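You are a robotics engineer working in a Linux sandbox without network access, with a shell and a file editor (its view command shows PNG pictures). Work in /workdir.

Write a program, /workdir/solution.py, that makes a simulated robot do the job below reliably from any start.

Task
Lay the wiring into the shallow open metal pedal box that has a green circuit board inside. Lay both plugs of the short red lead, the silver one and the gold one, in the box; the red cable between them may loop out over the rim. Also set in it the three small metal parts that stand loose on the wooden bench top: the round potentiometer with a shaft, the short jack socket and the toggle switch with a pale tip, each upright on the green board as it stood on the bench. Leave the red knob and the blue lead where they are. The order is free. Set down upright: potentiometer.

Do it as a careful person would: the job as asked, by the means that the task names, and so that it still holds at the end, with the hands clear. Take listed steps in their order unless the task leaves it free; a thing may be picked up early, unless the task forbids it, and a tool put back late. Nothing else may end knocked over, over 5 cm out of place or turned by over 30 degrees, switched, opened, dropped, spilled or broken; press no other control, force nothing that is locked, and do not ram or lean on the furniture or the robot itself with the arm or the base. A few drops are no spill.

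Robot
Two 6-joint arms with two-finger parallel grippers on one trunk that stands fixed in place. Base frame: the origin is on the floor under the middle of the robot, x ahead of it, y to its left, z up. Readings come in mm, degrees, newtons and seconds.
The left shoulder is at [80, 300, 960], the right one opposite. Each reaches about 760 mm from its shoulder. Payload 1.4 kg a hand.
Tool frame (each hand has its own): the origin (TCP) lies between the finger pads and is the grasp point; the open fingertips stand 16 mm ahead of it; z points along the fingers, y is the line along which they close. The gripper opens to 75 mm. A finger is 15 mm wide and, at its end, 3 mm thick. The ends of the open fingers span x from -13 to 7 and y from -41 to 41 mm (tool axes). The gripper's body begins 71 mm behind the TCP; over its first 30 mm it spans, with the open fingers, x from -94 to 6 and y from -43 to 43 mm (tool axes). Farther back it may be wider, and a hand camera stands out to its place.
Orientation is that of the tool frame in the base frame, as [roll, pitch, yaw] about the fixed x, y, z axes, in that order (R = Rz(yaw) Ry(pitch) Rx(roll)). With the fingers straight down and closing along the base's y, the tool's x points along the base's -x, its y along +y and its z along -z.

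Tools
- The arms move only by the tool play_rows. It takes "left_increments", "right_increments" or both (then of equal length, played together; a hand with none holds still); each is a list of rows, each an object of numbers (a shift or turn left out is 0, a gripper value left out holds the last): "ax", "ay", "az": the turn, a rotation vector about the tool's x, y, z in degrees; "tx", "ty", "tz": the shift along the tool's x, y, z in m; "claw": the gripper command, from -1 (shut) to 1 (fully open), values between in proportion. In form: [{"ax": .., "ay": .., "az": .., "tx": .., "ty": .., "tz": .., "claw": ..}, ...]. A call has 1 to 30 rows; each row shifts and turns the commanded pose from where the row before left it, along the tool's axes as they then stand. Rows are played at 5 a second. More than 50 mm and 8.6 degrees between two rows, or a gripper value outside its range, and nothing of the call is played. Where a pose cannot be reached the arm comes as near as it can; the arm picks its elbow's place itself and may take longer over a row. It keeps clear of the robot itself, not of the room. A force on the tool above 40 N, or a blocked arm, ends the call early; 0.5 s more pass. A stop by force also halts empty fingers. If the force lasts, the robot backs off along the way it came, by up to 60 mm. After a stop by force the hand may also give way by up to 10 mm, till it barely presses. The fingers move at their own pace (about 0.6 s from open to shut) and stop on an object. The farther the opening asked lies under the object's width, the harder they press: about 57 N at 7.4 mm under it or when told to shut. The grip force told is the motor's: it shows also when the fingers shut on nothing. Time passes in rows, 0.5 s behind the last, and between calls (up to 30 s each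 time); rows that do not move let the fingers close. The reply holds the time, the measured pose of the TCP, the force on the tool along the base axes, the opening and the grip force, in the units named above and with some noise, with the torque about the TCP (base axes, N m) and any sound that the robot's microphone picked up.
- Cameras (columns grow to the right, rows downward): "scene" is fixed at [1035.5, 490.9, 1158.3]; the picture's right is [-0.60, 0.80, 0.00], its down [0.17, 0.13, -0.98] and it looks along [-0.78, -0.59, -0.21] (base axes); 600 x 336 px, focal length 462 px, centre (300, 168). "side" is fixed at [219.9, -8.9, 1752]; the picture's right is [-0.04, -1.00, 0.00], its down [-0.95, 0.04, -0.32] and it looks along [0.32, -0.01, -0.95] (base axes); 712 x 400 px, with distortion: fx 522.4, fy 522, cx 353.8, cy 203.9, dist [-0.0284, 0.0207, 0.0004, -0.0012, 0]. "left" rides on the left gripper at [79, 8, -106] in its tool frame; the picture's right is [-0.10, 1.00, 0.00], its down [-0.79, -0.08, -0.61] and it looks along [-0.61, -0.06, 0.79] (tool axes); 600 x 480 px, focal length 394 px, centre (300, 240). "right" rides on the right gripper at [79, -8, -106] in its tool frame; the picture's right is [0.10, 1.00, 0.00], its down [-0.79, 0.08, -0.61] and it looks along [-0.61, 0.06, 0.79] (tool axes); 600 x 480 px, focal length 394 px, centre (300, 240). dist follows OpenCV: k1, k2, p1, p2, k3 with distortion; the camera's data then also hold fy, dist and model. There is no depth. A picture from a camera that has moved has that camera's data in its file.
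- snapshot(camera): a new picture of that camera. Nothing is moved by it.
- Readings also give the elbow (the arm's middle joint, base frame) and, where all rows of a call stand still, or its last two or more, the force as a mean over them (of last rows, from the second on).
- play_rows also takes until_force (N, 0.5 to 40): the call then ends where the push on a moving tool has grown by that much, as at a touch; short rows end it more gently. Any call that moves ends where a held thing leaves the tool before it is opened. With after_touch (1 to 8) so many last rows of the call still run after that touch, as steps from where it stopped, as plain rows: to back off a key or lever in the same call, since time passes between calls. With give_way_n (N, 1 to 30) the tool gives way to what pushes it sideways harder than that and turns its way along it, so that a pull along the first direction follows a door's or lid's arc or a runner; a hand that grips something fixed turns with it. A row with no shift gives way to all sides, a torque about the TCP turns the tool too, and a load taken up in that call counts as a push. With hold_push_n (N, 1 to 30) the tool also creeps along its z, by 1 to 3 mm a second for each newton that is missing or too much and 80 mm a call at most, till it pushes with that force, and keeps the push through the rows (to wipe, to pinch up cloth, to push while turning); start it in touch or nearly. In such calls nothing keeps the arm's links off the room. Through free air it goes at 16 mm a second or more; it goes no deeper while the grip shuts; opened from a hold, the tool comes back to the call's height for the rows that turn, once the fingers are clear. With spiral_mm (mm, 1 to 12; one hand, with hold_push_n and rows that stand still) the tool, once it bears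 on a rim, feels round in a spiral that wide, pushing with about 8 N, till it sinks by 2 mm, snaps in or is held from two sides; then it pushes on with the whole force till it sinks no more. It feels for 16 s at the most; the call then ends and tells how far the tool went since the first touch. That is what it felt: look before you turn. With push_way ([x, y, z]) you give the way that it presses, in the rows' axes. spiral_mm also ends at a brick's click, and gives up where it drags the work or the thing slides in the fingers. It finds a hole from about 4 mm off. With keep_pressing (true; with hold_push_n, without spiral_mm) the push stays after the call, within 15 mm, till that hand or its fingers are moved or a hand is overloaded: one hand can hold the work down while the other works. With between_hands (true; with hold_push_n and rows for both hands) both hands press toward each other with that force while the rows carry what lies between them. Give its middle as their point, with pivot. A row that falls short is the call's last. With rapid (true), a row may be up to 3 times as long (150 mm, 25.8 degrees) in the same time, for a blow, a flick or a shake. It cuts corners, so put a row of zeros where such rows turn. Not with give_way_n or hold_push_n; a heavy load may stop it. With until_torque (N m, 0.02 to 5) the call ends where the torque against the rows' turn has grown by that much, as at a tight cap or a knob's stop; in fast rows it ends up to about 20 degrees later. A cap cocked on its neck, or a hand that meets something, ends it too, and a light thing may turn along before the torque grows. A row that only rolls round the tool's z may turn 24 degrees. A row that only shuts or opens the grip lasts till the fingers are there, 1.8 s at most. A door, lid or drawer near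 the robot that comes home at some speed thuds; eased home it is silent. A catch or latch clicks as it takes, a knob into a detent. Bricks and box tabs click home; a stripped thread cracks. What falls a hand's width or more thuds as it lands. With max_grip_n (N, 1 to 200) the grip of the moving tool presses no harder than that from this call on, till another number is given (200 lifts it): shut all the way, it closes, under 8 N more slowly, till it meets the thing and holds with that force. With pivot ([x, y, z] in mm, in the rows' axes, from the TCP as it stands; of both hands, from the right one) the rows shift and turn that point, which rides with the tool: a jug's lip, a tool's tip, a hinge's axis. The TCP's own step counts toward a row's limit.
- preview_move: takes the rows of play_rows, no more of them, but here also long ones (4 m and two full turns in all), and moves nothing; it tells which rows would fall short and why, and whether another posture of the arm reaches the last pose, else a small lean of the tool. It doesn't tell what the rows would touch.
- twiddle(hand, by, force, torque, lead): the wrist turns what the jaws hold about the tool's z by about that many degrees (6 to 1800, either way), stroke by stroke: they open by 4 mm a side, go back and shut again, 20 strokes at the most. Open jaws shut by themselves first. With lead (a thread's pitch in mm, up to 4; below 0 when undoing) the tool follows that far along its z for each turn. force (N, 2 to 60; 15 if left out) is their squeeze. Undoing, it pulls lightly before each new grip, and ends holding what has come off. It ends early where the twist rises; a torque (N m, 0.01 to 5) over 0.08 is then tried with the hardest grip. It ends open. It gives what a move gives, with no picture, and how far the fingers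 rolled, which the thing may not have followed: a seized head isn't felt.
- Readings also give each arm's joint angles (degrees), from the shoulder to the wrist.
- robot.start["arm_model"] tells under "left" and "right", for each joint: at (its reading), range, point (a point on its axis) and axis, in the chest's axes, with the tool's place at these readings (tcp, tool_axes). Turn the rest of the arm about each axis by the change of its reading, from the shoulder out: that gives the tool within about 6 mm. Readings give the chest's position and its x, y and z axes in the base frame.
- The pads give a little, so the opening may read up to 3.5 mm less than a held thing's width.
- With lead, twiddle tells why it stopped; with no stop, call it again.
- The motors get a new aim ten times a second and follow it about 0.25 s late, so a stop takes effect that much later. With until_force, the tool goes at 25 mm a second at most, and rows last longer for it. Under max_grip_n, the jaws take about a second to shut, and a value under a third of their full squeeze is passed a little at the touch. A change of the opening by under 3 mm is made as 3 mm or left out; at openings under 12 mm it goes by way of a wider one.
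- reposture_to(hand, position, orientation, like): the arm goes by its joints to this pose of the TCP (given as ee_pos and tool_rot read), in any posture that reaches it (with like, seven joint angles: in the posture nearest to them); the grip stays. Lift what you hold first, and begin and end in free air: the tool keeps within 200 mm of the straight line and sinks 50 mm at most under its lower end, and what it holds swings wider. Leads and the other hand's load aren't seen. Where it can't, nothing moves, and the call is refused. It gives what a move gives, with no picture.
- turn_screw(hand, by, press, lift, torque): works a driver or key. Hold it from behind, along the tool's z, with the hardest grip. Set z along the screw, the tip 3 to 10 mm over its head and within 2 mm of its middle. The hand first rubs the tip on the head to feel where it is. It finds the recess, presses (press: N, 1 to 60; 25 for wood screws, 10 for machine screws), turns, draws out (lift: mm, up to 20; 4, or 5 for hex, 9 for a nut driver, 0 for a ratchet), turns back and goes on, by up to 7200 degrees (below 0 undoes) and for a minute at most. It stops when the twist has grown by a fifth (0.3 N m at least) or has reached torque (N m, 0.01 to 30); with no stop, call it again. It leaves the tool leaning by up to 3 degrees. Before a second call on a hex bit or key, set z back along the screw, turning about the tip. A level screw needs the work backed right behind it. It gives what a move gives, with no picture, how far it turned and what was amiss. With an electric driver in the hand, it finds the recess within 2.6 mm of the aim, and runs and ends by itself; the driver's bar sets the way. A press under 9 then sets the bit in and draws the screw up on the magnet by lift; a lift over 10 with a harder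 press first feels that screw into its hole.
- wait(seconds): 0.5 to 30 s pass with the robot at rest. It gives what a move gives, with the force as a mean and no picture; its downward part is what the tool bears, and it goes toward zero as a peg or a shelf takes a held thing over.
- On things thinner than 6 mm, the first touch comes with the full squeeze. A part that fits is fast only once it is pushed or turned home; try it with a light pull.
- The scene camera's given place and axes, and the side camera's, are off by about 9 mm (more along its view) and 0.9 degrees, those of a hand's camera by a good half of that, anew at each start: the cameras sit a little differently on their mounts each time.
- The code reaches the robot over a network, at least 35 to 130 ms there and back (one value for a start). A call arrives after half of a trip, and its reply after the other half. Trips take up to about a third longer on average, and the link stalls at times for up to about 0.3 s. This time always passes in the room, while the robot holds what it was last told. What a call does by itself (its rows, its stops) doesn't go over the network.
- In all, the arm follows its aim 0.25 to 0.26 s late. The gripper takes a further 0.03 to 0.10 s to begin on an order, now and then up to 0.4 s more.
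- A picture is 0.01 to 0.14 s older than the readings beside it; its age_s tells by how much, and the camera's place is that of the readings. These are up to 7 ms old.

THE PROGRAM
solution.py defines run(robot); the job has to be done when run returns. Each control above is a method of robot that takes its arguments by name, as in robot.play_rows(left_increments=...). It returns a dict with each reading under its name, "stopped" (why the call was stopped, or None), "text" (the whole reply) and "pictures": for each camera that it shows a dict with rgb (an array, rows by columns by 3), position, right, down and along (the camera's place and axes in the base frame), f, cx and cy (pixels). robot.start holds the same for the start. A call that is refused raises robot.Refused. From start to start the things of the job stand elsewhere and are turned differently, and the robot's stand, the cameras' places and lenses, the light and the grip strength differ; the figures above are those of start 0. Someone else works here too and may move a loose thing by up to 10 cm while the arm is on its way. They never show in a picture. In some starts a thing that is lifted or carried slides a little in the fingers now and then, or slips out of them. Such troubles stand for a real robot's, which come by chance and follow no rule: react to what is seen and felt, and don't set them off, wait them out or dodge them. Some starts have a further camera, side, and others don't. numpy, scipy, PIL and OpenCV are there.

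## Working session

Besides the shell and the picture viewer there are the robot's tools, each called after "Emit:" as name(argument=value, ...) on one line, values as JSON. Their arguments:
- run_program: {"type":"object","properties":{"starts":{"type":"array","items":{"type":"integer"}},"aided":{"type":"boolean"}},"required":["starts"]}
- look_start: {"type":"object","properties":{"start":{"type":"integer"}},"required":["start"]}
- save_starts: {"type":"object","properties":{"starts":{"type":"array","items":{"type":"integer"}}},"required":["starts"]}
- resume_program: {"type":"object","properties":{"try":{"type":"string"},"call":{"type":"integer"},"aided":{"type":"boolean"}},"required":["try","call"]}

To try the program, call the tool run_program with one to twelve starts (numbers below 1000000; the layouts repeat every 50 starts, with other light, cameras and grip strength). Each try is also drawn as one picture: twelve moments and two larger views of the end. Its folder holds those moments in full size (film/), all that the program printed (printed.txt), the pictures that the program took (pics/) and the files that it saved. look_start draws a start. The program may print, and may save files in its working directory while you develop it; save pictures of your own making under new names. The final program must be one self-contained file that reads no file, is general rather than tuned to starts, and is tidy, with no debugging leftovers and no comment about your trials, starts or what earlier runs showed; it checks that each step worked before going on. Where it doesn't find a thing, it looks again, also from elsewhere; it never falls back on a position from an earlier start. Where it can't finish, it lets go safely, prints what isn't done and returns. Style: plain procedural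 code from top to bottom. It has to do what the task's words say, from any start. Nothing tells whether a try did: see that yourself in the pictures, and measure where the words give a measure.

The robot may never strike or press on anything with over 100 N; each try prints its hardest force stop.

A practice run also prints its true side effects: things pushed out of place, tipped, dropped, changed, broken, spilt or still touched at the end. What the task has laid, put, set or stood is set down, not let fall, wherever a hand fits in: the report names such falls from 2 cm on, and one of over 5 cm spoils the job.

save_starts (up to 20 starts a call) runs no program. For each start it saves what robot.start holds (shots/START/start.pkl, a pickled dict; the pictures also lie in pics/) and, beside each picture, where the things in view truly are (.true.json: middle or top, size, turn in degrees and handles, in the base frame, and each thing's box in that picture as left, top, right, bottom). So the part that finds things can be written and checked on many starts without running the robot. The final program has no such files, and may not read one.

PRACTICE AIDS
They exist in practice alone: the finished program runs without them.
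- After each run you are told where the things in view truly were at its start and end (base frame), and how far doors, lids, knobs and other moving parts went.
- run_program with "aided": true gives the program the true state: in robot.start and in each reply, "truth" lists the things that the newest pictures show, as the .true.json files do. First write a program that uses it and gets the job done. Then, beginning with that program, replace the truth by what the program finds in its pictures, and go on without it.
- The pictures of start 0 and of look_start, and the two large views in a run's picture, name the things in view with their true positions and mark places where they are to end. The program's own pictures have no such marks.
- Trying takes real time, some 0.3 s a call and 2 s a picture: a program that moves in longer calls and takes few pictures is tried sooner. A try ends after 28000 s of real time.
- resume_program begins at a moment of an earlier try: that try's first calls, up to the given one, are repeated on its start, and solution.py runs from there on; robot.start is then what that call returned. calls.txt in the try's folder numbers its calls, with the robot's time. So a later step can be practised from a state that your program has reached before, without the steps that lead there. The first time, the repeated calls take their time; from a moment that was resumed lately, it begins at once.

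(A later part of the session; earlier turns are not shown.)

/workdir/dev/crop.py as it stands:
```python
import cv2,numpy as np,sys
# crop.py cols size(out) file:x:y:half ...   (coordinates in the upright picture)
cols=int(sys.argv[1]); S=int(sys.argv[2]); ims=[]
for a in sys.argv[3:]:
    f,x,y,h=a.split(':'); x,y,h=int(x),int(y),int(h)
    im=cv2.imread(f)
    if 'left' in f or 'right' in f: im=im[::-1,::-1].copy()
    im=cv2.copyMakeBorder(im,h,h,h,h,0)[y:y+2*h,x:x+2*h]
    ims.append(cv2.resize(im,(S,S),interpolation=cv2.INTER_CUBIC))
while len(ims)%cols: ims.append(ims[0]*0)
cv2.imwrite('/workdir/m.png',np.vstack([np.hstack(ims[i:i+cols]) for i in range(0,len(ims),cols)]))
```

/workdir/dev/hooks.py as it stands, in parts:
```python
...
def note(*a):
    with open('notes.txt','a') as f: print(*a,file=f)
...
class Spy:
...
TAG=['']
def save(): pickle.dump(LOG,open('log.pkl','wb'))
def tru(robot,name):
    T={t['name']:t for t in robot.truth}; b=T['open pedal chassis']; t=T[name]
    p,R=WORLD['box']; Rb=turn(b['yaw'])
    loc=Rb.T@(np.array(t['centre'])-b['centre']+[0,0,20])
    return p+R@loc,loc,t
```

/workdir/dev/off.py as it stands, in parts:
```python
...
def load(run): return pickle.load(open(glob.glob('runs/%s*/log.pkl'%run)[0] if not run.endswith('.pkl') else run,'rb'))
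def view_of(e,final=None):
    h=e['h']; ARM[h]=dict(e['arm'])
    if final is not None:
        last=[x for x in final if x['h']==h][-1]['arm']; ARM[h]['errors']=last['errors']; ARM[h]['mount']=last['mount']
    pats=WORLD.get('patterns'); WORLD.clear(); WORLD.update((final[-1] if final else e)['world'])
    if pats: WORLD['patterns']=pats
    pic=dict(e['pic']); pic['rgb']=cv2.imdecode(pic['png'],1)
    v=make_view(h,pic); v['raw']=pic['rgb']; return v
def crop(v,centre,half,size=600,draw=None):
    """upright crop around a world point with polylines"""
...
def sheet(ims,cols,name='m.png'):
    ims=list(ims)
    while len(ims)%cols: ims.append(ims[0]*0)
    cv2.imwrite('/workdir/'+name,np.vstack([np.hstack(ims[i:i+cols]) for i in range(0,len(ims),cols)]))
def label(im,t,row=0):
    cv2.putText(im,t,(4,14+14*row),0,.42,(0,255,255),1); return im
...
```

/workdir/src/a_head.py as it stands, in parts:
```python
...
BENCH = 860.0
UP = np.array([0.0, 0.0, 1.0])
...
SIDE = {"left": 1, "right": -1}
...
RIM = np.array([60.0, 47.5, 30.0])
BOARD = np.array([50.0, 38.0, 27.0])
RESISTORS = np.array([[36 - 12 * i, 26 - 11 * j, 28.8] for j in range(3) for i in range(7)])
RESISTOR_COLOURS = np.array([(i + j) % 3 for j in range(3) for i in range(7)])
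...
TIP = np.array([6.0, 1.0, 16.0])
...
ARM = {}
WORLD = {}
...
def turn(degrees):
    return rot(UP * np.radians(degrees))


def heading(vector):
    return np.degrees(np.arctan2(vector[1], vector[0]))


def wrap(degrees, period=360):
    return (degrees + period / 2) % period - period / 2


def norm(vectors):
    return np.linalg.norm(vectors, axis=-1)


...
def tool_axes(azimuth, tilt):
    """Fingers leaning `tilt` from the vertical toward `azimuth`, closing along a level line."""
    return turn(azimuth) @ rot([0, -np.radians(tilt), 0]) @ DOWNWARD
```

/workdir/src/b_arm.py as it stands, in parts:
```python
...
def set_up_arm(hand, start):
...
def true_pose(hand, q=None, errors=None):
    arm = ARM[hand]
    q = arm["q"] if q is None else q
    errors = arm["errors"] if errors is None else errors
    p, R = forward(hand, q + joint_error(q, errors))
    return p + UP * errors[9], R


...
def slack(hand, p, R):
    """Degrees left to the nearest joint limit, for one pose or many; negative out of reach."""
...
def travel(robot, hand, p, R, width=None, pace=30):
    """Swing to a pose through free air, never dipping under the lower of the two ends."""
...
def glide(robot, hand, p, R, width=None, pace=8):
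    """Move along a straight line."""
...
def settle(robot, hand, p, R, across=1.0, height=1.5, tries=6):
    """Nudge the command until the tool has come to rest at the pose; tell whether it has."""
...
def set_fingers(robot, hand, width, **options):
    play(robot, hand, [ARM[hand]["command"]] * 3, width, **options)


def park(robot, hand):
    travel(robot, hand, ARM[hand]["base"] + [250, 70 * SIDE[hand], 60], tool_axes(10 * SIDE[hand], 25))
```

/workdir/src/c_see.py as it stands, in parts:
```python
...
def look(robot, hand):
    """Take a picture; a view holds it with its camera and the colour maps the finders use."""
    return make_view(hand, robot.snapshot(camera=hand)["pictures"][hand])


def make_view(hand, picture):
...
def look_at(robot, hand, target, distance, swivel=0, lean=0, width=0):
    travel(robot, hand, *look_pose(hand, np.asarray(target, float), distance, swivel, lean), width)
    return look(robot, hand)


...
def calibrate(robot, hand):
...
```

```bash
cd /workdir && cat > dev/e7.py <<'E'
def run(robot):
    robot=Spy(robot)
    try: main(robot)
    finally: save()
def both(robot):
    for n in ('red lead silver plug','red lead gold plug'):
        try: p,l,t=tru(robot,n); note('   ',n[9:13],t['centre'],'loc',l,t['yaw'],t['tilt'])
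        except KeyError: pass
def pickplace(robot,h,src,az,tilt,dst,az2,w,rel):
    R=tool_axes(az,tilt); tip=R@(TIP*[1,0,1]); p=src-tip
    back=-R[:,2]*25+UP*15
    travel(robot,h,p+back+UP*50,R,w); glide(robot,h,p+back,R); settle(robot,h,p+back,R); look(robot,h)
    glide(robot,h,p,R,pace=5); ok=settle(robot,h,p,R); note('settled',ok,true_pose(h)[0]-p,robot.n); look(robot,h); both(robot)
    set_fingers(robot,h,0,max_grip_n=40); note('width',ARM[h]['width']); look(robot,h); both(robot)
    glide(robot,h,p+UP*55,R); look(robot,h); note('width',ARM[h]['width']); robot.snapshot(camera='scene'); both(robot)
    R=tool_axes(az2,tilt); tip=R@(TIP*[1,0,1]); p=dst-tip
    back=UP*25
    note('slack',slack(h,p+back,R))
    travel(robot,h,p+back,R,pace=15); settle(robot,h,p+back,R); look(robot,h); robot.snapshot(camera='scene'); both(robot)
    glide(robot,h,p,R,pace=4); ok=settle(robot,h,p,R); note('settled',ok,true_pose(h)[0]-p,robot.n); look(robot,h); robot.snapshot(camera='scene'); both(robot)
    set_fingers(robot,h,ARM[h]['width']+rel); look(robot,h); both(robot)
    glide(robot,h,p+UP*45,R); look(robot,h); robot.snapshot(camera='scene'); both(robot)
    robot.wait(seconds=4); robot.snapshot(camera='scene'); both(robot)
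def main(robot):
    for h in SIDE:
        set_up_arm(h,robot.start); make_view(h,robot.start['pictures'][h])
        p,R=true_pose(h); glide(robot,h,p+[-30,0,90],R,pace=25); park(robot,h)
    for h in ('right',):
        calibrate(robot,h); note(h,ARM[h]['errors'],ARM[h]['mount'],len(ARM[h]['sightings']),WORLD['misfit'],WORLD['box'][0],heading(WORLD['box'][1][:,0]))
    h='right'
    bp,bR=WORLD['box']
    for name,loc in (('red lead silver plug',[28,28]),('red lead gold plug',[28,3])):
        TAG[0]='survey'
        look_at(robot,h,[540,-200,BENCH],330)
        c,_,t=tru(robot,name); a=wrap(t['yaw']+90,180); dst=bp+bR@(loc+[30])
        note(name,c,a); TAG[0]=name
        pickplace(robot,h,np.r_[c[:2],BENCH+2.5]+turn(a)[:,0]*14,a,35,dst,heading(bR[:,0]),40,9)
    TAG[0]='survey'
    look_at(robot,h,bp+UP*37,240); both(robot)
    park(robot,h)
E
cat src/a_head.py src/b_arm.py src/c_see.py dev/hooks.py dev/e7.py > solution.py
```

```text
(no output)
```

Emit:
run_program(starts=[0], aided=true)

```text
start 0: the program ran to its end; ended at 115 s after 89 calls; force stops 0; side effects: none; picture: runs/011_start0/film.png
truly, at the start (base frame, mm): red lead silver plug middle [513.0, -185.0, 867.0], turned -90.0 degrees; open pedal chassis middle [583.0, -31.0, 880.0], turned -3.0 degrees; red lead gold plug middle [513.0, -245.0, 867.0], turned 90.0 degrees; potentiometer middle [492.0, 122.0, 875.0], turned 36.0 degrees; spare jack middle [530.0, 184.0, 868.0], turned 136.0 degrees; spare toggle middle [610.0, 49.0, 880.0], turned -130.0 degrees; blue lead silver plug middle [513.0, -325.0, 867.0], turned -90.0 degrees; spare knob middle [520.0, 230.0, 867.0], turned 90.0 degrees; blue lead gold plug middle [513.0, -385.0, 867.0], turned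 90.0 degrees; blue lead middle [625.0, -349.0, 864.0]; red lead middle [625.0, -209.0, 864.0]; rechargeable battery middle [550.0, -505.0, 889.0], turned -90.0 degrees; rechargeable battery middle [550.0, -535.0, 889.0], turned -90.0 degrees; battery holder middle [550.0, -550.0, 871.0], turned -90.0 degrees; rechargeable battery middle [550.0, -565.0, 889.0], turned -90.0 degrees; rechargeable battery middle [550.0, -595.0, 889.0], turned -90.0 degrees
truly, at the end (base frame, mm): red lead silver plug middle [575.0, -16.0, 895.0], turned -79.0 degrees; open pedal chassis middle [583.0, -31.0, 880.0], turned -3.0 degrees; red lead gold plug middle [583.0, -34.0, 896.0], turned -95.0 degrees; potentiometer middle [492.0, 122.0, 875.0], turned 36.0 degrees; spare jack middle [530.0, 184.0, 868.0], turned 136.0 degrees; spare toggle middle [610.0, 49.0, 880.0], turned -130.0 degrees; blue lead gold plug middle [513.0, -385.0, 867.0], turned 90.0 degrees; blue lead silver plug middle [513.0, -325.0, 867.0], turned -90.0 degrees; spare knob middle [520.0, 230.0, 867.0], turned 90.0 degrees; rechargeable battery middle [550.0, -505.0, 889.0], turned -90.0 degrees; rechargeable battery middle [550.0, -535.0, 889.0], turned -90.0 degrees; battery holder middle [550.0, -550.0, 871.0], turned -90.0 degrees; rechargeable battery middle [550.0, -565.0, 889.0], turned -90.0 degrees; rechargeable battery middle [550.0, -595.0, 889.0], turned -90.0 degrees; blue lead middle [625.0, -349.0, 864.0]; guitar pickup middle [540.0, -720.0, 869.0], turned -100.0 degrees
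truly, parts that move: tuner power switch turns from -12 (shut) to 12 (open) degrees: -12 at the start, -12 to -12 on the way, -12 at the end
```

```bash
cd /workdir && cat runs/011_start0/notes.txt | cut -c1-200; R=runs/011_start0/pics; fs=$(ls $R/*scene.png | tail -10); python3 dev/crop.py 5 360 $(for f in $fs; do echo $f:150:240:90; done); cp m.png m2.png;  fs=$(ls $R/*right.png | tail -18); python3 dev/crop.py 6 300 $(for f in $fs; do echo $f:300:300:170; done)
```

```text
right [ 0.  -0.2  0.1  1.4 -2.1 -0.3  0.1  0.2  0.3  2.1  0.3  0.2 -0. ] [-3.2  0.   6. ] 5 1.003334500775471 [582.2 -36.4 860. ] -3.4990956376932765
red lead silver plug [ 510.8 -189.8  867. ] 0.0
settled True [-0.4 -0.1 -0.7] 28
    silv [513.0, -185.0, 867.0] loc [ -61.8 -157.5    7. ] -90.0 90
    gold [513.0, -245.0, 867.0] loc [ -58.7 -217.4    7. ] 90.0 90
width 13.9
    silv [513.0, -183.0, 868.0] loc [ -61.9 -155.5    8. ] 89.0 90
    gold [513.0, -245.0, 868.0] loc [ -58.7 -217.4    8. ] 90.0 90
width 13.9
    silv [509.0, -185.0, 916.0] loc [ -65.8 -157.7   56. ] 69.0 91
    gold [513.0, -247.0, 868.0] loc [ -58.6 -219.4    8. ] -94.0 87
slack -16.122333410247354
    silv [565.0, -24.0, 896.0] loc [-18.3   6.   36. ] 70.0 91
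    gold [595.0, -153.0, 868.0] loc [  18.4 -121.2    8. ] -59.0 90
settled False [-16.4  -9.4   8.2] 40
    silv [576.0, -17.0, 896.0] loc [-7.7 13.6 36. ] 144.0 88
    gold [596.0, -147.0, 868.0] loc [  19.1 -115.2    8. ] -61.0 90
    silv [576.0, -18.0, 895.0] loc [-7.7 12.6 35. ] -94.0 90
    gold [596.0, -147.0, 868.0] loc [  19.1 -115.2    8. ] -61.0 90
    silv [576.0, -18.0, 895.0] loc [-7.7 12.6 35. ] -94.0 90
    gold [596.0, -147.0, 868.0] loc [  19.1 -115.2    8. ] -61.0 90
    silv [576.0, -18.0, 895.0] loc [-7.7 12.6 35. ] -94.0 90
    gold [596.0, -147.0, 868.0] loc [  19.1 -115.2    8. ] -61.0 90
red lead gold plug [ 594.2 -152.5  868. ] 29.0
settled True [0.4 0.3 0.3] 61
    silv [576.0, -18.0, 895.0] loc [-7.7 12.6 35. ] -94.0 90
    gold [596.0, -147.0, 868.0] loc [  19.1 -115.2    8. ] -61.0 90
width 13.4
    silv [576.0, -18.0, 895.0] loc [-7.7 12.6 35. ] -94.0 90
    gold [597.0, -148.0, 868.0] loc [  20.1 -116.1    8. ] -66.0 89
width 13.4
    silv [576.0, -15.0, 896.0] loc [-7.8 15.6 36. ] 87.0 90
    gold [590.0, -150.0, 915.0] loc [  13.2 -118.5   55. ] -61.0 90
slack -16.122333410247354
    silv [576.0, -15.0, 896.0] loc [-7.8 15.6 36. ] 103.0 90
    gold [572.0, -42.0, 905.0] loc [-10.4 -11.6  45. ] -91.0 90
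settled False [-0.6  0.2 14.1] 77
    silv [575.0, -15.0, 896.0] loc [-8.8 15.6 36. ] -79.0 90
    gold [586.0, -34.0, 896.0] loc [ 3.2 -2.8 36. ] -102.0 87
    silv [575.0, -16.0, 895.0] loc [-8.8 14.6 35. ] -79.0 90
    gold [583.0, -34.0, 896.0] loc [ 0.2 -3.  36. ] -95.0 90
    silv [575.0, -16.0, 895.0] loc [-8.8 14.6 35. ] -79.0 90
    gold [583.0, -34.0, 896.0] loc [ 0.2 -3.  36. ] -95.0 90
    silv [575.0, -16.0, 895.0] loc [-8.8 14.6 35. ] -79.0 90
    gold [583.0, -34.0, 896.0] loc [ 0.2 -3.  36. ] -95.0 90
    silv [575.0, -16.0, 895.0] loc [-8.8 14.6 35. ] -79.0 90
    gold [583.0, -34.0, 896.0] loc [ 0.2 -3.  36. ] -95.0 90
```

View /workdir/m.png

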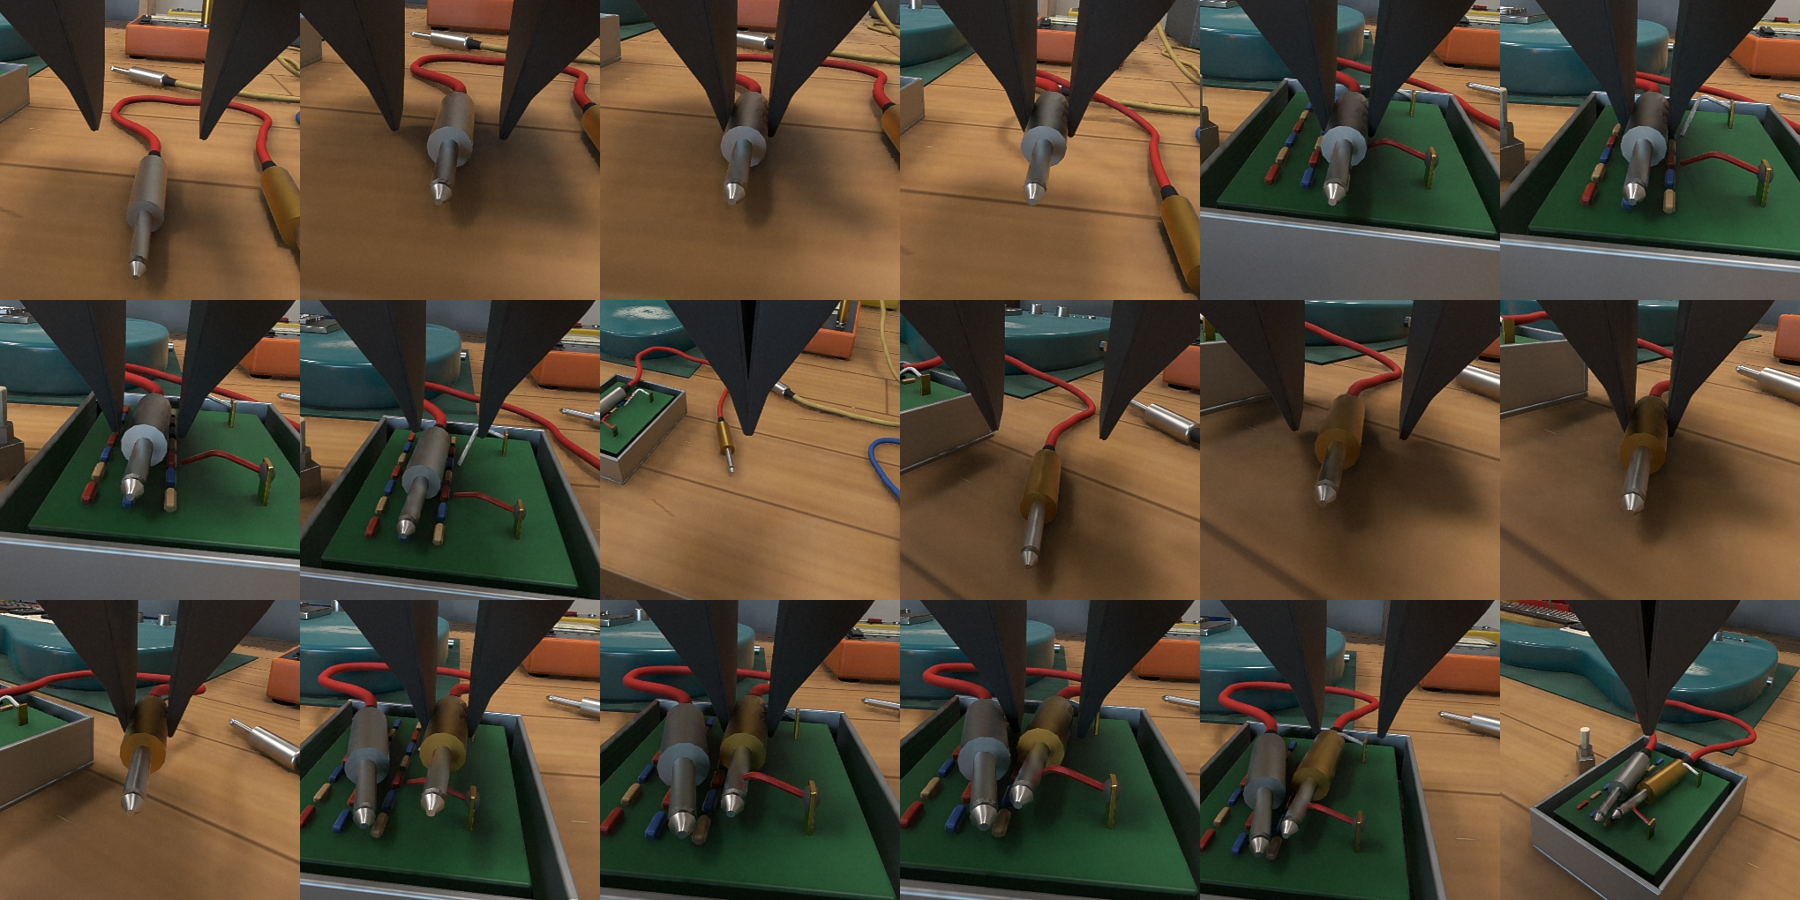

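View /workdir/m2.png

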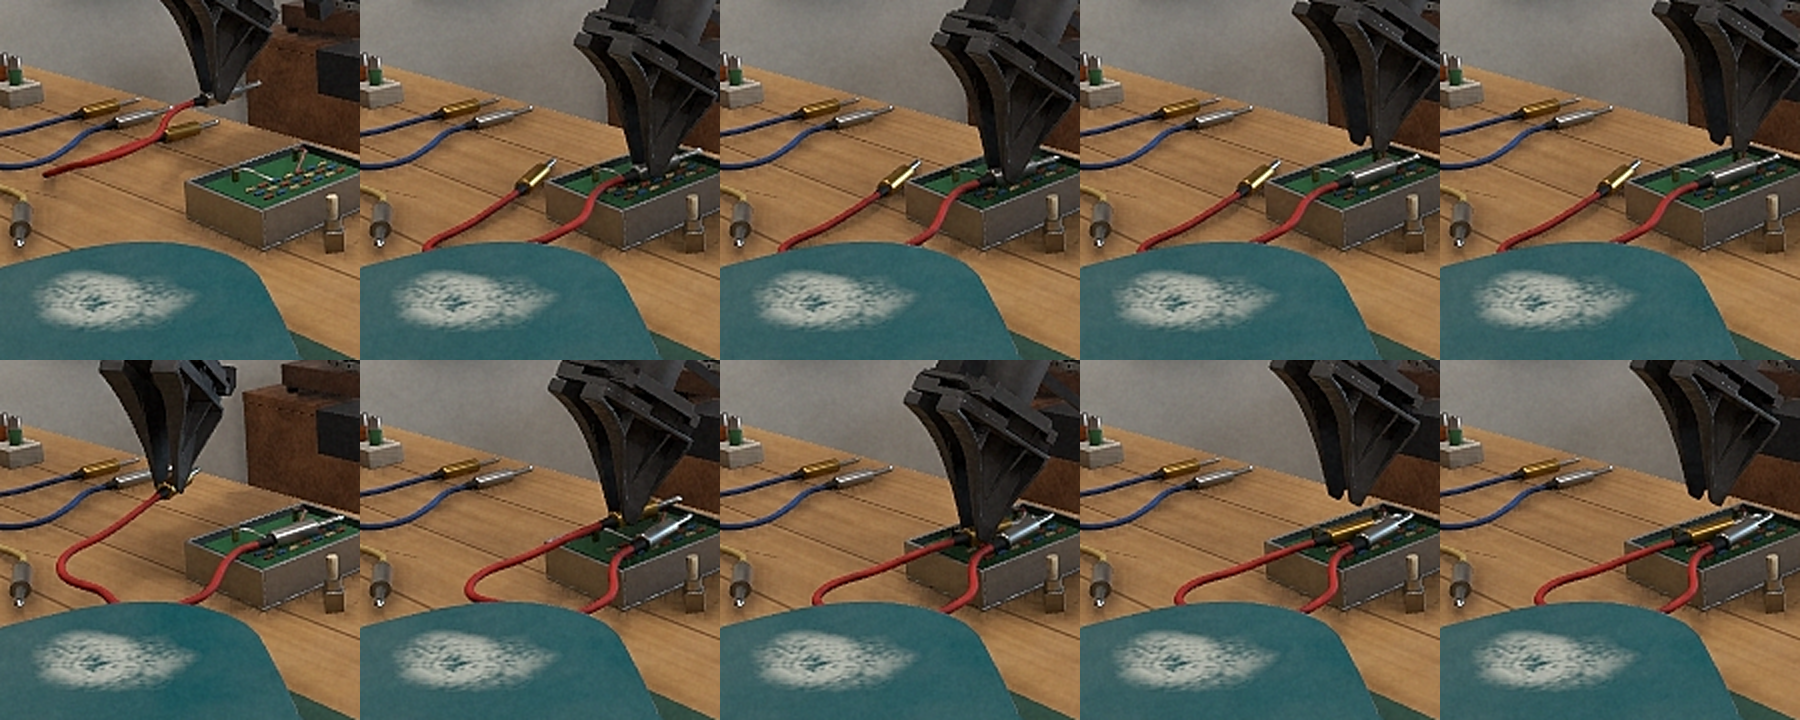

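```bash
cd /workdir && cat > dev/truths.py <<'E'
import json,glob,numpy as np
def truths():
    out={}
    for d in sorted(glob.glob('/workdir/shots/*'),key=lambda s:int(s.split('/')[-1])):
        T={}
        for f in glob.glob(d+'/pics/*.true.json'):
            t=json.load(open(f)); t=t if isinstance(t,list) else t.get('things',t)
            for x in t: T.setdefault(x['name'],x)
        out[int(d.split('/')[-1])]=T
    return out
E
cat > dev/t3.py <<'E'
exec(open('/workdir/dev/truths.py').read())
import matplotlib
E
python3 -c "import matplotlib; print(matplotlib.__version__)"; python3 - <<'E'
exec(open('/workdir/dev/truths.py').read())
import cv2
ims=[]
for s,T in truths().items():
    im=np.full((330,400,3),255,np.uint8)
    P=lambda x,y:(int(200-y*.42),int(330-(x-280)*.42*1))
    for n,t in T.items():
        c=t['centre']; col={'potentiometer':(0,0,0),'spare jack':(0,100,200),'spare toggle':(200,0,200),'spare knob':(0,0,255),'open pedal chassis':(0,160,0)}.get(n,(0,0,255) if 'red lead' in n else (255,0,0) if 'blue' in n else (160,160,160))
        if 'corners' in t: cv2.polylines(im,[np.array([P(*q[:2]) for q in np.array(t['corners'])[[0,3,2,1]]])],False,col,1); continue
        if 'size' not in t: continue
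        a=np.radians(t['yaw']); sx,sy=t['size'][:2]
        if t.get('tilt',0)>80: sy=t['size'][2]; sx,sy=sy,sx; a=0
        R=np.array([[np.cos(a),-np.sin(a)],[np.sin(a),np.cos(a)]])
        cv2.polylines(im,[np.array([P(*(c[:2]+R@[u*sx/2,v*sy/2])) for u,v in((1,1),(1,-1),(-1,-1),(-1,1))])],True,col,1)
        if n=='open pedal chassis':
            for u in(-30,30): cv2.circle(im,P(*(c[:2]+R@[u,-22])),2,col,-1)
    b=T.get('open pedal chassis'); 
    cv2.circle(im,P(60,300),int(630*.42),(200,200,255),1); cv2.circle(im,P(60,-300),int(630*.42),(255,200,200),1)
    cv2.putText(im,str(s),(4,150),0,.6,(0,0,0),2)
    ims.append(im[110:])
while len(ims)%4: ims.append(ims[0]*0+255)
cv2.imwrite('/workdir/m.png',np.vstack([np.hstack(ims[i:i+4]) for i in range(0,len(ims),4)]))
E
```

```text
Traceback (most recent call last):
  File "<string>", line 1, in <module>
    import matplotlib; print(matplotlib.__version__)
    ^^^^^^^^^^^^^^^^^
ModuleNotFoundError: No module named 'matplotlib'
```

View /workdir/m.png

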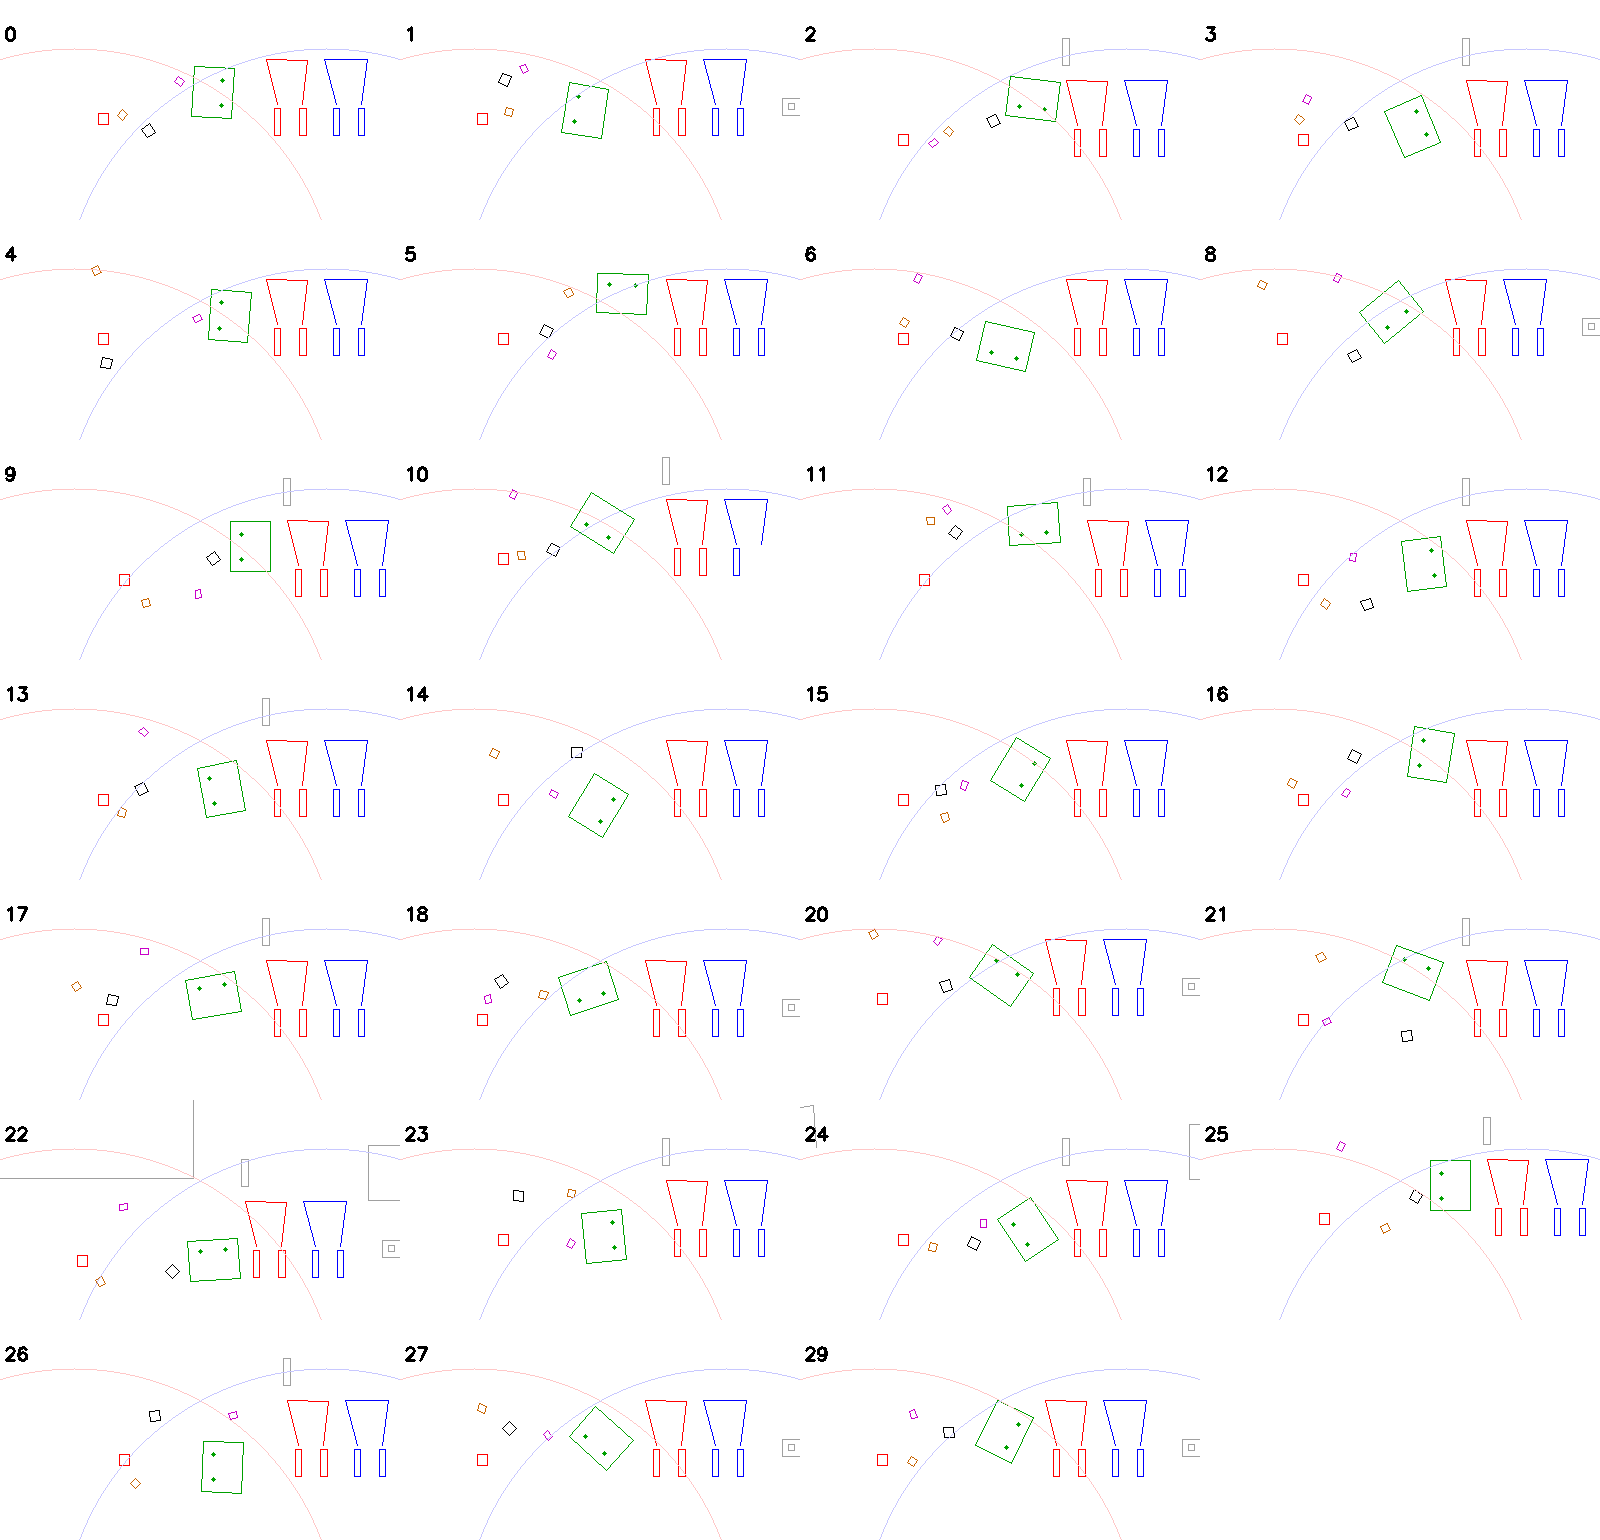

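```bash
cd /workdir && sed -i 's/BOARD = np.array(\[50.0, 38.0, 27.0\])/BOARD = np.array([50.0, 38.0, 27.5])/; s/26 - 11 \* j, 28.8\]/26 - 11 * j, 29.3]/' src/a_head.py && cat > dev/e8.py <<'E'
def run(robot):
    robot=Spy(robot)
    try: main(robot)
    finally: save()
def main(robot):
    for h in SIDE:
        set_up_arm(h,robot.start); make_view(h,robot.start['pictures'][h])
        p,R=true_pose(h); glide(robot,h,p+[-30,0,90],R,pace=25); park(robot,h)
    h='left'
    calibrate(robot,h); note(h,ARM[h]['errors'],ARM[h]['mount'],len(ARM[h]['sightings']),WORLD['misfit'],WORLD['box'][0],heading(WORLD['box'][1][:,0]))
    for name,cases in (('potentiometer',[(14,0,44,25),(14,5,44,25),(14,-4,44,25),(14,3,25,25),(14,3,44,7),(3,2,35,25)]),('spare jack',[(6,0,44,25),(6,4,44,25),(6,-4,44,25),(6,2,25,25)]),('spare toggle',[(24,0,44,25),(24,5,44,25),(20,-4,44,25),(5,2,40,25)])):
        TAG[0]='survey'; look_at(robot,h,[540,130,BENCH],280)
        TAG[0]=name
        for g,along,tilt,force in cases:
            c=tru(robot,name)[0]; az=heading(c-ARM[h]['base'])+(12 if 'toggle' in name else 0)
            R=tool_axes(az,tilt); p=np.r_[c[:2],BENCH+g]+turn(az)[:,0]*along-R@(TIP*[1,0,1])
            travel(robot,h,p+UP*38,R,40); look(robot,h); glide(robot,h,p,R,pace=5); settle(robot,h,p,R); look(robot,h)
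            def rel():
                c,_,t=tru(robot,name); q,Q=true_pose(h); return turn(-az)@(np.r_[c[:2],t['foot_top_z'][0]]-q-Q@(TIP*[1,0,1])),t['tilt'],np.array(t['centre'])
            a=rel(); set_fingers(robot,h,0,max_grip_n=force); look(robot,h); b=rel(); w=ARM[h]['width']
            glide(robot,h,p+UP*12,R,pace=5); look(robot,h); d=rel()
            glide(robot,h,p,R,pace=4); settle(robot,h,p,R); set_fingers(robot,h,40); glide(robot,h,p+UP*38,R); look(robot,h)
            note(name,(g,along,tilt,force),'before',*a[:2],'closed',*b[:2],'moved',turn(-az)@(b[2]-a[2]),'w',w,'lifted',*d[:2],'end tilt',rel()[1])
    park(robot,h)
E
cat src/a_head.py src/b_arm.py src/c_see.py dev/hooks.py dev/e8.py > solution.py
```

```text
(no output)
```

Emit:
run_program(starts=[0], aided=true)

```text
start 0: the program ran to its end; ended at 323 s after 301 calls; force stops 0; side effects: none; picture: runs/012_start0/film.png
truly, at the start (base frame, mm): red lead silver plug middle [513.0, -185.0, 867.0], turned -90.0 degrees; open pedal chassis middle [583.0, -31.0, 880.0], turned -3.0 degrees; red lead gold plug middle [513.0, -245.0, 867.0], turned 90.0 degrees; potentiometer middle [492.0, 122.0, 875.0], turned 36.0 degrees; spare jack middle [530.0, 184.0, 868.0], turned 136.0 degrees; spare toggle middle [610.0, 49.0, 880.0], turned -130.0 degrees; blue lead silver plug middle [513.0, -325.0, 867.0], turned -90.0 degrees; spare knob middle [520.0, 230.0, 867.0], turned 90.0 degrees; blue lead gold plug middle [513.0, -385.0, 867.0], turned 90.0 degrees; blue lead middle [625.0, -349.0, 864.0]; red lead middle [625.0, -209.0, 864.0]; rechargeable battery middle [550.0, -505.0, 889.0], turned -90.0 degrees; rechargeable battery middle [550.0, -535.0, 889.0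], turned -90.0 degrees; battery holder middle [550.0, -550.0, 871.0], turned -90.0 degrees; rechargeable battery middle [550.0, -565.0, 889.0], turned -90.0 degrees; rechargeable battery middle [550.0, -595.0, 889.0], turned -90.0 degrees
truly, at the end (base frame, mm): red lead silver plug middle [513.0, -185.0, 867.0], turned -90.0 degrees; open pedal chassis middle [583.0, -33.0, 880.0], turned -3.0 degrees; red lead gold plug middle [513.0, -245.0, 867.0], turned 90.0 degrees; potentiometer middle [478.0, 117.0, 875.0], turned 38.0 degrees; spare jack middle [510.0, 175.0, 868.0], turned 128.0 degrees; spare toggle middle [600.0, 43.0, 880.0], turned -106.0 degrees; blue lead gold plug middle [513.0, -385.0, 867.0], turned 90.0 degrees; blue lead silver plug middle [513.0, -325.0, 867.0], turned -90.0 degrees; spare knob middle [520.0, 230.0, 867.0], turned 90.0 degrees; rechargeable battery middle [550.0, -505.0, 889.0], turned -90.0 degrees; rechargeable battery middle [550.0, -535.0, 889.0], turned -90.0 degrees; battery holder middle [550.0, -550.0, 871.0], turned -90.0 degrees; rechargeable battery middle [550.0, -565.0, 889.0], turned -90.0 degrees; blue lead middle [625.0, -349.0, 864.0]; rechargeable battery middle [550.0, -595.0, 889.0], turned -90.0 degrees; red lead middle [625.0, -209.0, 864.0]
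truly, parts that move: tuner power switch turns from -12 (shut) to 12 (open) degrees: -12 at the start, -12 to -12 on the way, -12 at the end
```

```bash
cd /workdir; cat runs/012_start0/notes.txt | cut -c1-220
```

```text
left [-0.  -0.5  0.1  0.8  0.5 -3.5 -0.   0.1  1.2  2.8 -0.3  0.2  0.1] [-1.1  5.5  1.3] 5 0.8422776116652936 [583.9 -31.9 860. ] -2.726218998656869
potentiometer (14, 0, 44, 25) before [ -0.9  -0.2 -14.2] 0 closed [ -0.7  -1.4 -14.3] 1 moved [ 0.4 -0.9  0. ] w 4.6 lifted [ -1.2  -1.8 -14.7] 1 end tilt 0
potentiometer (14, 5, 44, 25) before [ -4.1   0.1 -11.1] 0 closed [ -7.5  -2.1 -11.5] 1 moved [-2.4 -2.1  0. ] w 4.1 lifted [ -7.4  -2.6 -12.3] 1 end tilt 0
potentiometer (14, -4, 44, 25) before [  3.7   0.2 -12.3] 0 closed [  3.1  -1.9 -12.7] 1 moved [-0.1 -2.2  0. ] w 4.8 lifted [  2.6  -2.3 -13.1] 1 end tilt 0
potentiometer (14, 3, 25, 25) before [ -4.4   0.4 -14.3] 0 closed [ -7.1  -1.  -14.3] 0 moved [-2.8 -1.2  0. ] w 0.0 lifted [ -3.8  -1.  -21.4] 0 end tilt 0
potentiometer (14, 3, 44, 7) before [ -3.3  -0.3 -13.6] 0 closed [ -4.   -2.  -14.1] 1 moved [-0.5 -1.3  0. ] w 5.0 lifted [ -3.6  -0.9 -14.7] 1 end tilt 0
potentiometer (3, 2, 35, 25) before [-3.5 -0.2 -2.8] 0 closed [-3.6 -2.7 -2.6] 0 moved [-0.1 -2.2  0. ] w 21.4 lifted [-4.1 -2.6 -3.8] 1 end tilt 0
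spare jack (6, 0, 44, 25) before [-0.3 -0.3 -4.9] 0 closed [-0.6 -2.2 -5.8] 0 moved [ 0.5 -1.9  0. ] w 7.9 lifted [-1.2 -2.8 -6.7] 1 end tilt 0
spare jack (6, 4, 44, 25) before [-4.6  0.5 -5.4] 0 closed [-5.7 -2.6 -6. ] 1 moved [-0.2 -3.2  0. ] w 7.7 lifted [-5.2 -3.6 -6.9] 1 end tilt 0
spare jack (6, -4, 44, 25) before [ 4.2  0.6 -5.4] 0 closed [ 3.3 -2.  -6.1] 0 moved [ 0.8 -2.9  0. ] w 7.7 lifted [ 2.7 -1.9 -6.7] 1 end tilt 0
spare jack (6, 2, 25, 25) before [-2.  0. -4.] 0 closed [-15.5  -5.4  -4.3] 0 moved [-14.   -5.8   0. ] w 0.0 lifted [-11.8  -6.3 -13. ] 0 end tilt 0
spare toggle (24, 0, 44, 25) before [  0.6   0.3 -24.7] 0 closed [ -0.5  -1.  -21.9] 1 moved [-0.8 -1.2  0. ] w 6.5 lifted [ -0.6  -2.8 -22.1] 1 end tilt 0
spare toggle (24, 5, 44, 25) before [ -5.2  -0.1 -22.6] 0 closed [ -6.5  -1.9 -22.7] 2 moved [-0.5 -2.2  0. ] w 6.0 lifted [ -6.7  -1.8 -23.4] 2 end tilt 0
spare toggle (20, -4, 44, 25) before [  4.    0.  -19.3] 0 closed [  2.1  -1.6 -19.4] 2 moved [-0.5 -2.2  0. ] w 6.2 lifted [  1.   -2.7 -20.1] 2 end tilt 0
spare toggle (5, 2, 40, 25) before [-3.   1.5 -4.4] 0 closed [-8.   1.2 -3.4] 0 moved [-3.7 -1.9  0. ] w 17.3 lifted [-8.7 -0.9 -4.9] 2 end tilt 0
```

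```bash
cd /workdir && cat > dev/t4.py <<'E'
exec(open('/workdir/dev/off.py').read())
L=load('012'); ims=[]
def T(e,n): return {t['name']:t for t in e['truth']}.get(n)
SH={'potentiometer':[(0,11,12),(11,19,4.75),(19,30,3)],'spare jack':[(0,3.5,8.5),(3.5,16,4.75),(9.5,11.5,6.5)],'spare toggle':[(0,16,9),(16,23,5.5),(23,40,3.5)]}
for name in SH:
    es=[e for e in L if e['tag']==name]
    sv=[e for e in L if e['tag']=='survey'][0]
    for e in (sv,es[0],es[15]if len(es)>15 else es[5],es[1]):
        v=view_of(e,L); t=T(e,name); c=np.r_[t['centre'][:2],BENCH]
        d=norm(c-v['eye'])
        a=np.linspace(0,6.3,40)
        dr=[(c+np.c_[r*np.cos(a),r*np.sin(a),a*0+z],(0,255,255)) for z0,z1,r in SH[name] for z in (z0,z1)]
        ims.append(label(crop(v,c+UP*t['size'][2]/2,394*26/d,450,[]),'%.0f mm, 8.65px/mm'%d))
sheet(ims,4)
E
python3 dev/t4.py
```

```text
(no output)
```

View /workdir/m.png

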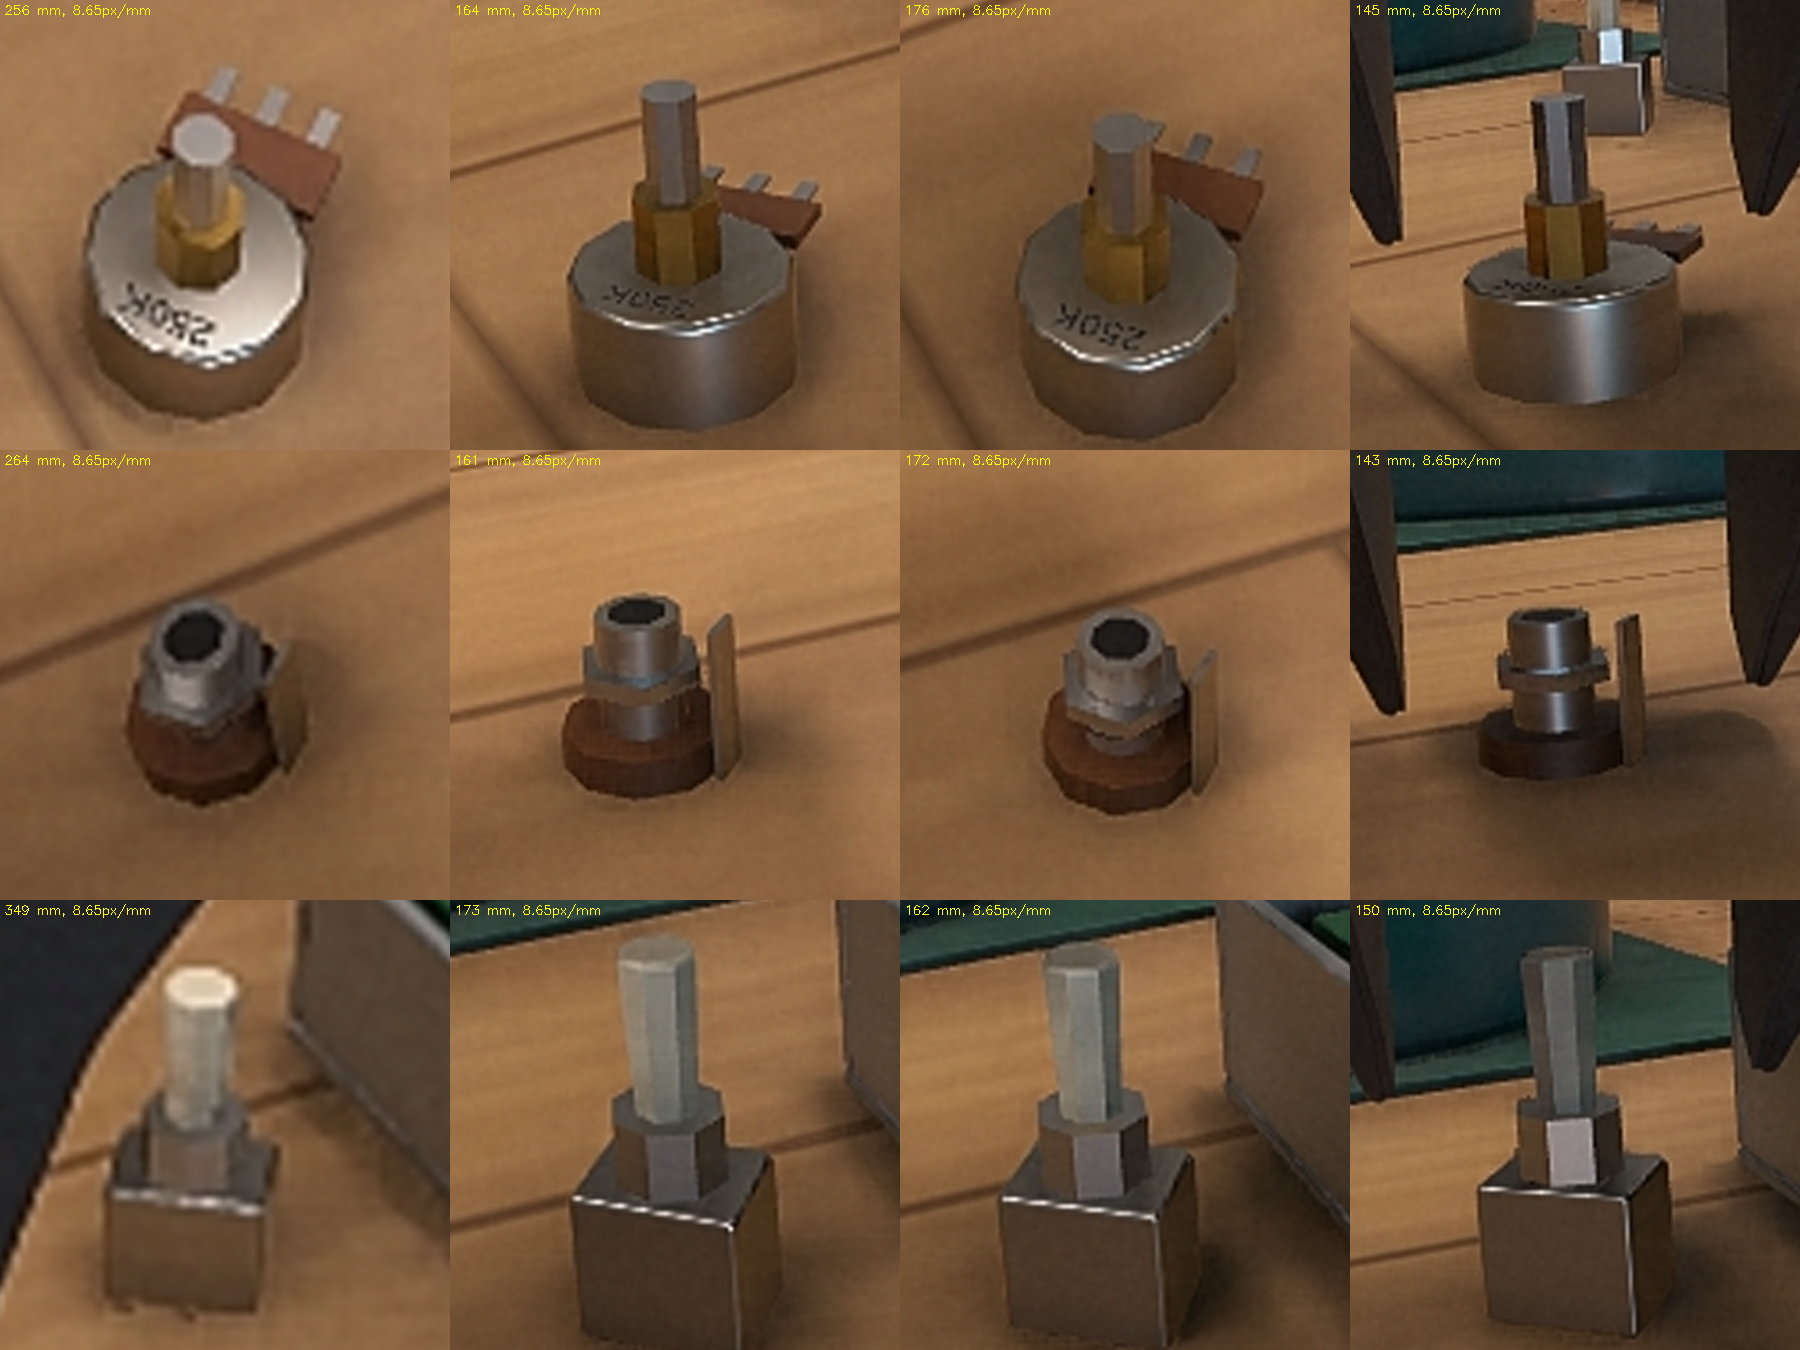

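```bash
cd /workdir && cat > dev/t5.py <<'E'
exec(open('/workdir/dev/off.py').read())
L=load('011'); ims=[]
def T(e,n): return {t['name']:t for t in e['truth']}.get(n)
sv=[e for e in L if e['tag']=='survey']
for e,n in ((sv[0],'red lead silver plug'),(sv[0],'red lead gold plug'),(sv[1],'red lead gold plug'),(sv[2],'red lead gold plug')):
        v=view_of(e,L); t=T(e,n); c=np.array(t['centre']); d=norm(c-v['eye'])
        ims.append(label(crop(v,c+[10,0,0],394*50/d,450,[]),'%.0f mm'%d))
for n in ('red lead silver plug','red lead gold plug'):
    es=[e for e in L if e['tag']==n]
    for e in (es[0],es[1]):
        v=view_of(e,L); t=T(e,n); c=np.array(t['centre']); d=norm(c-v['eye'])
        ims.append(label(crop(v,c,394*35/d,450,[]),'%.0f mm'%d))
sheet(ims,4)
E
python3 dev/t5.py
```

```text
(no output)
```

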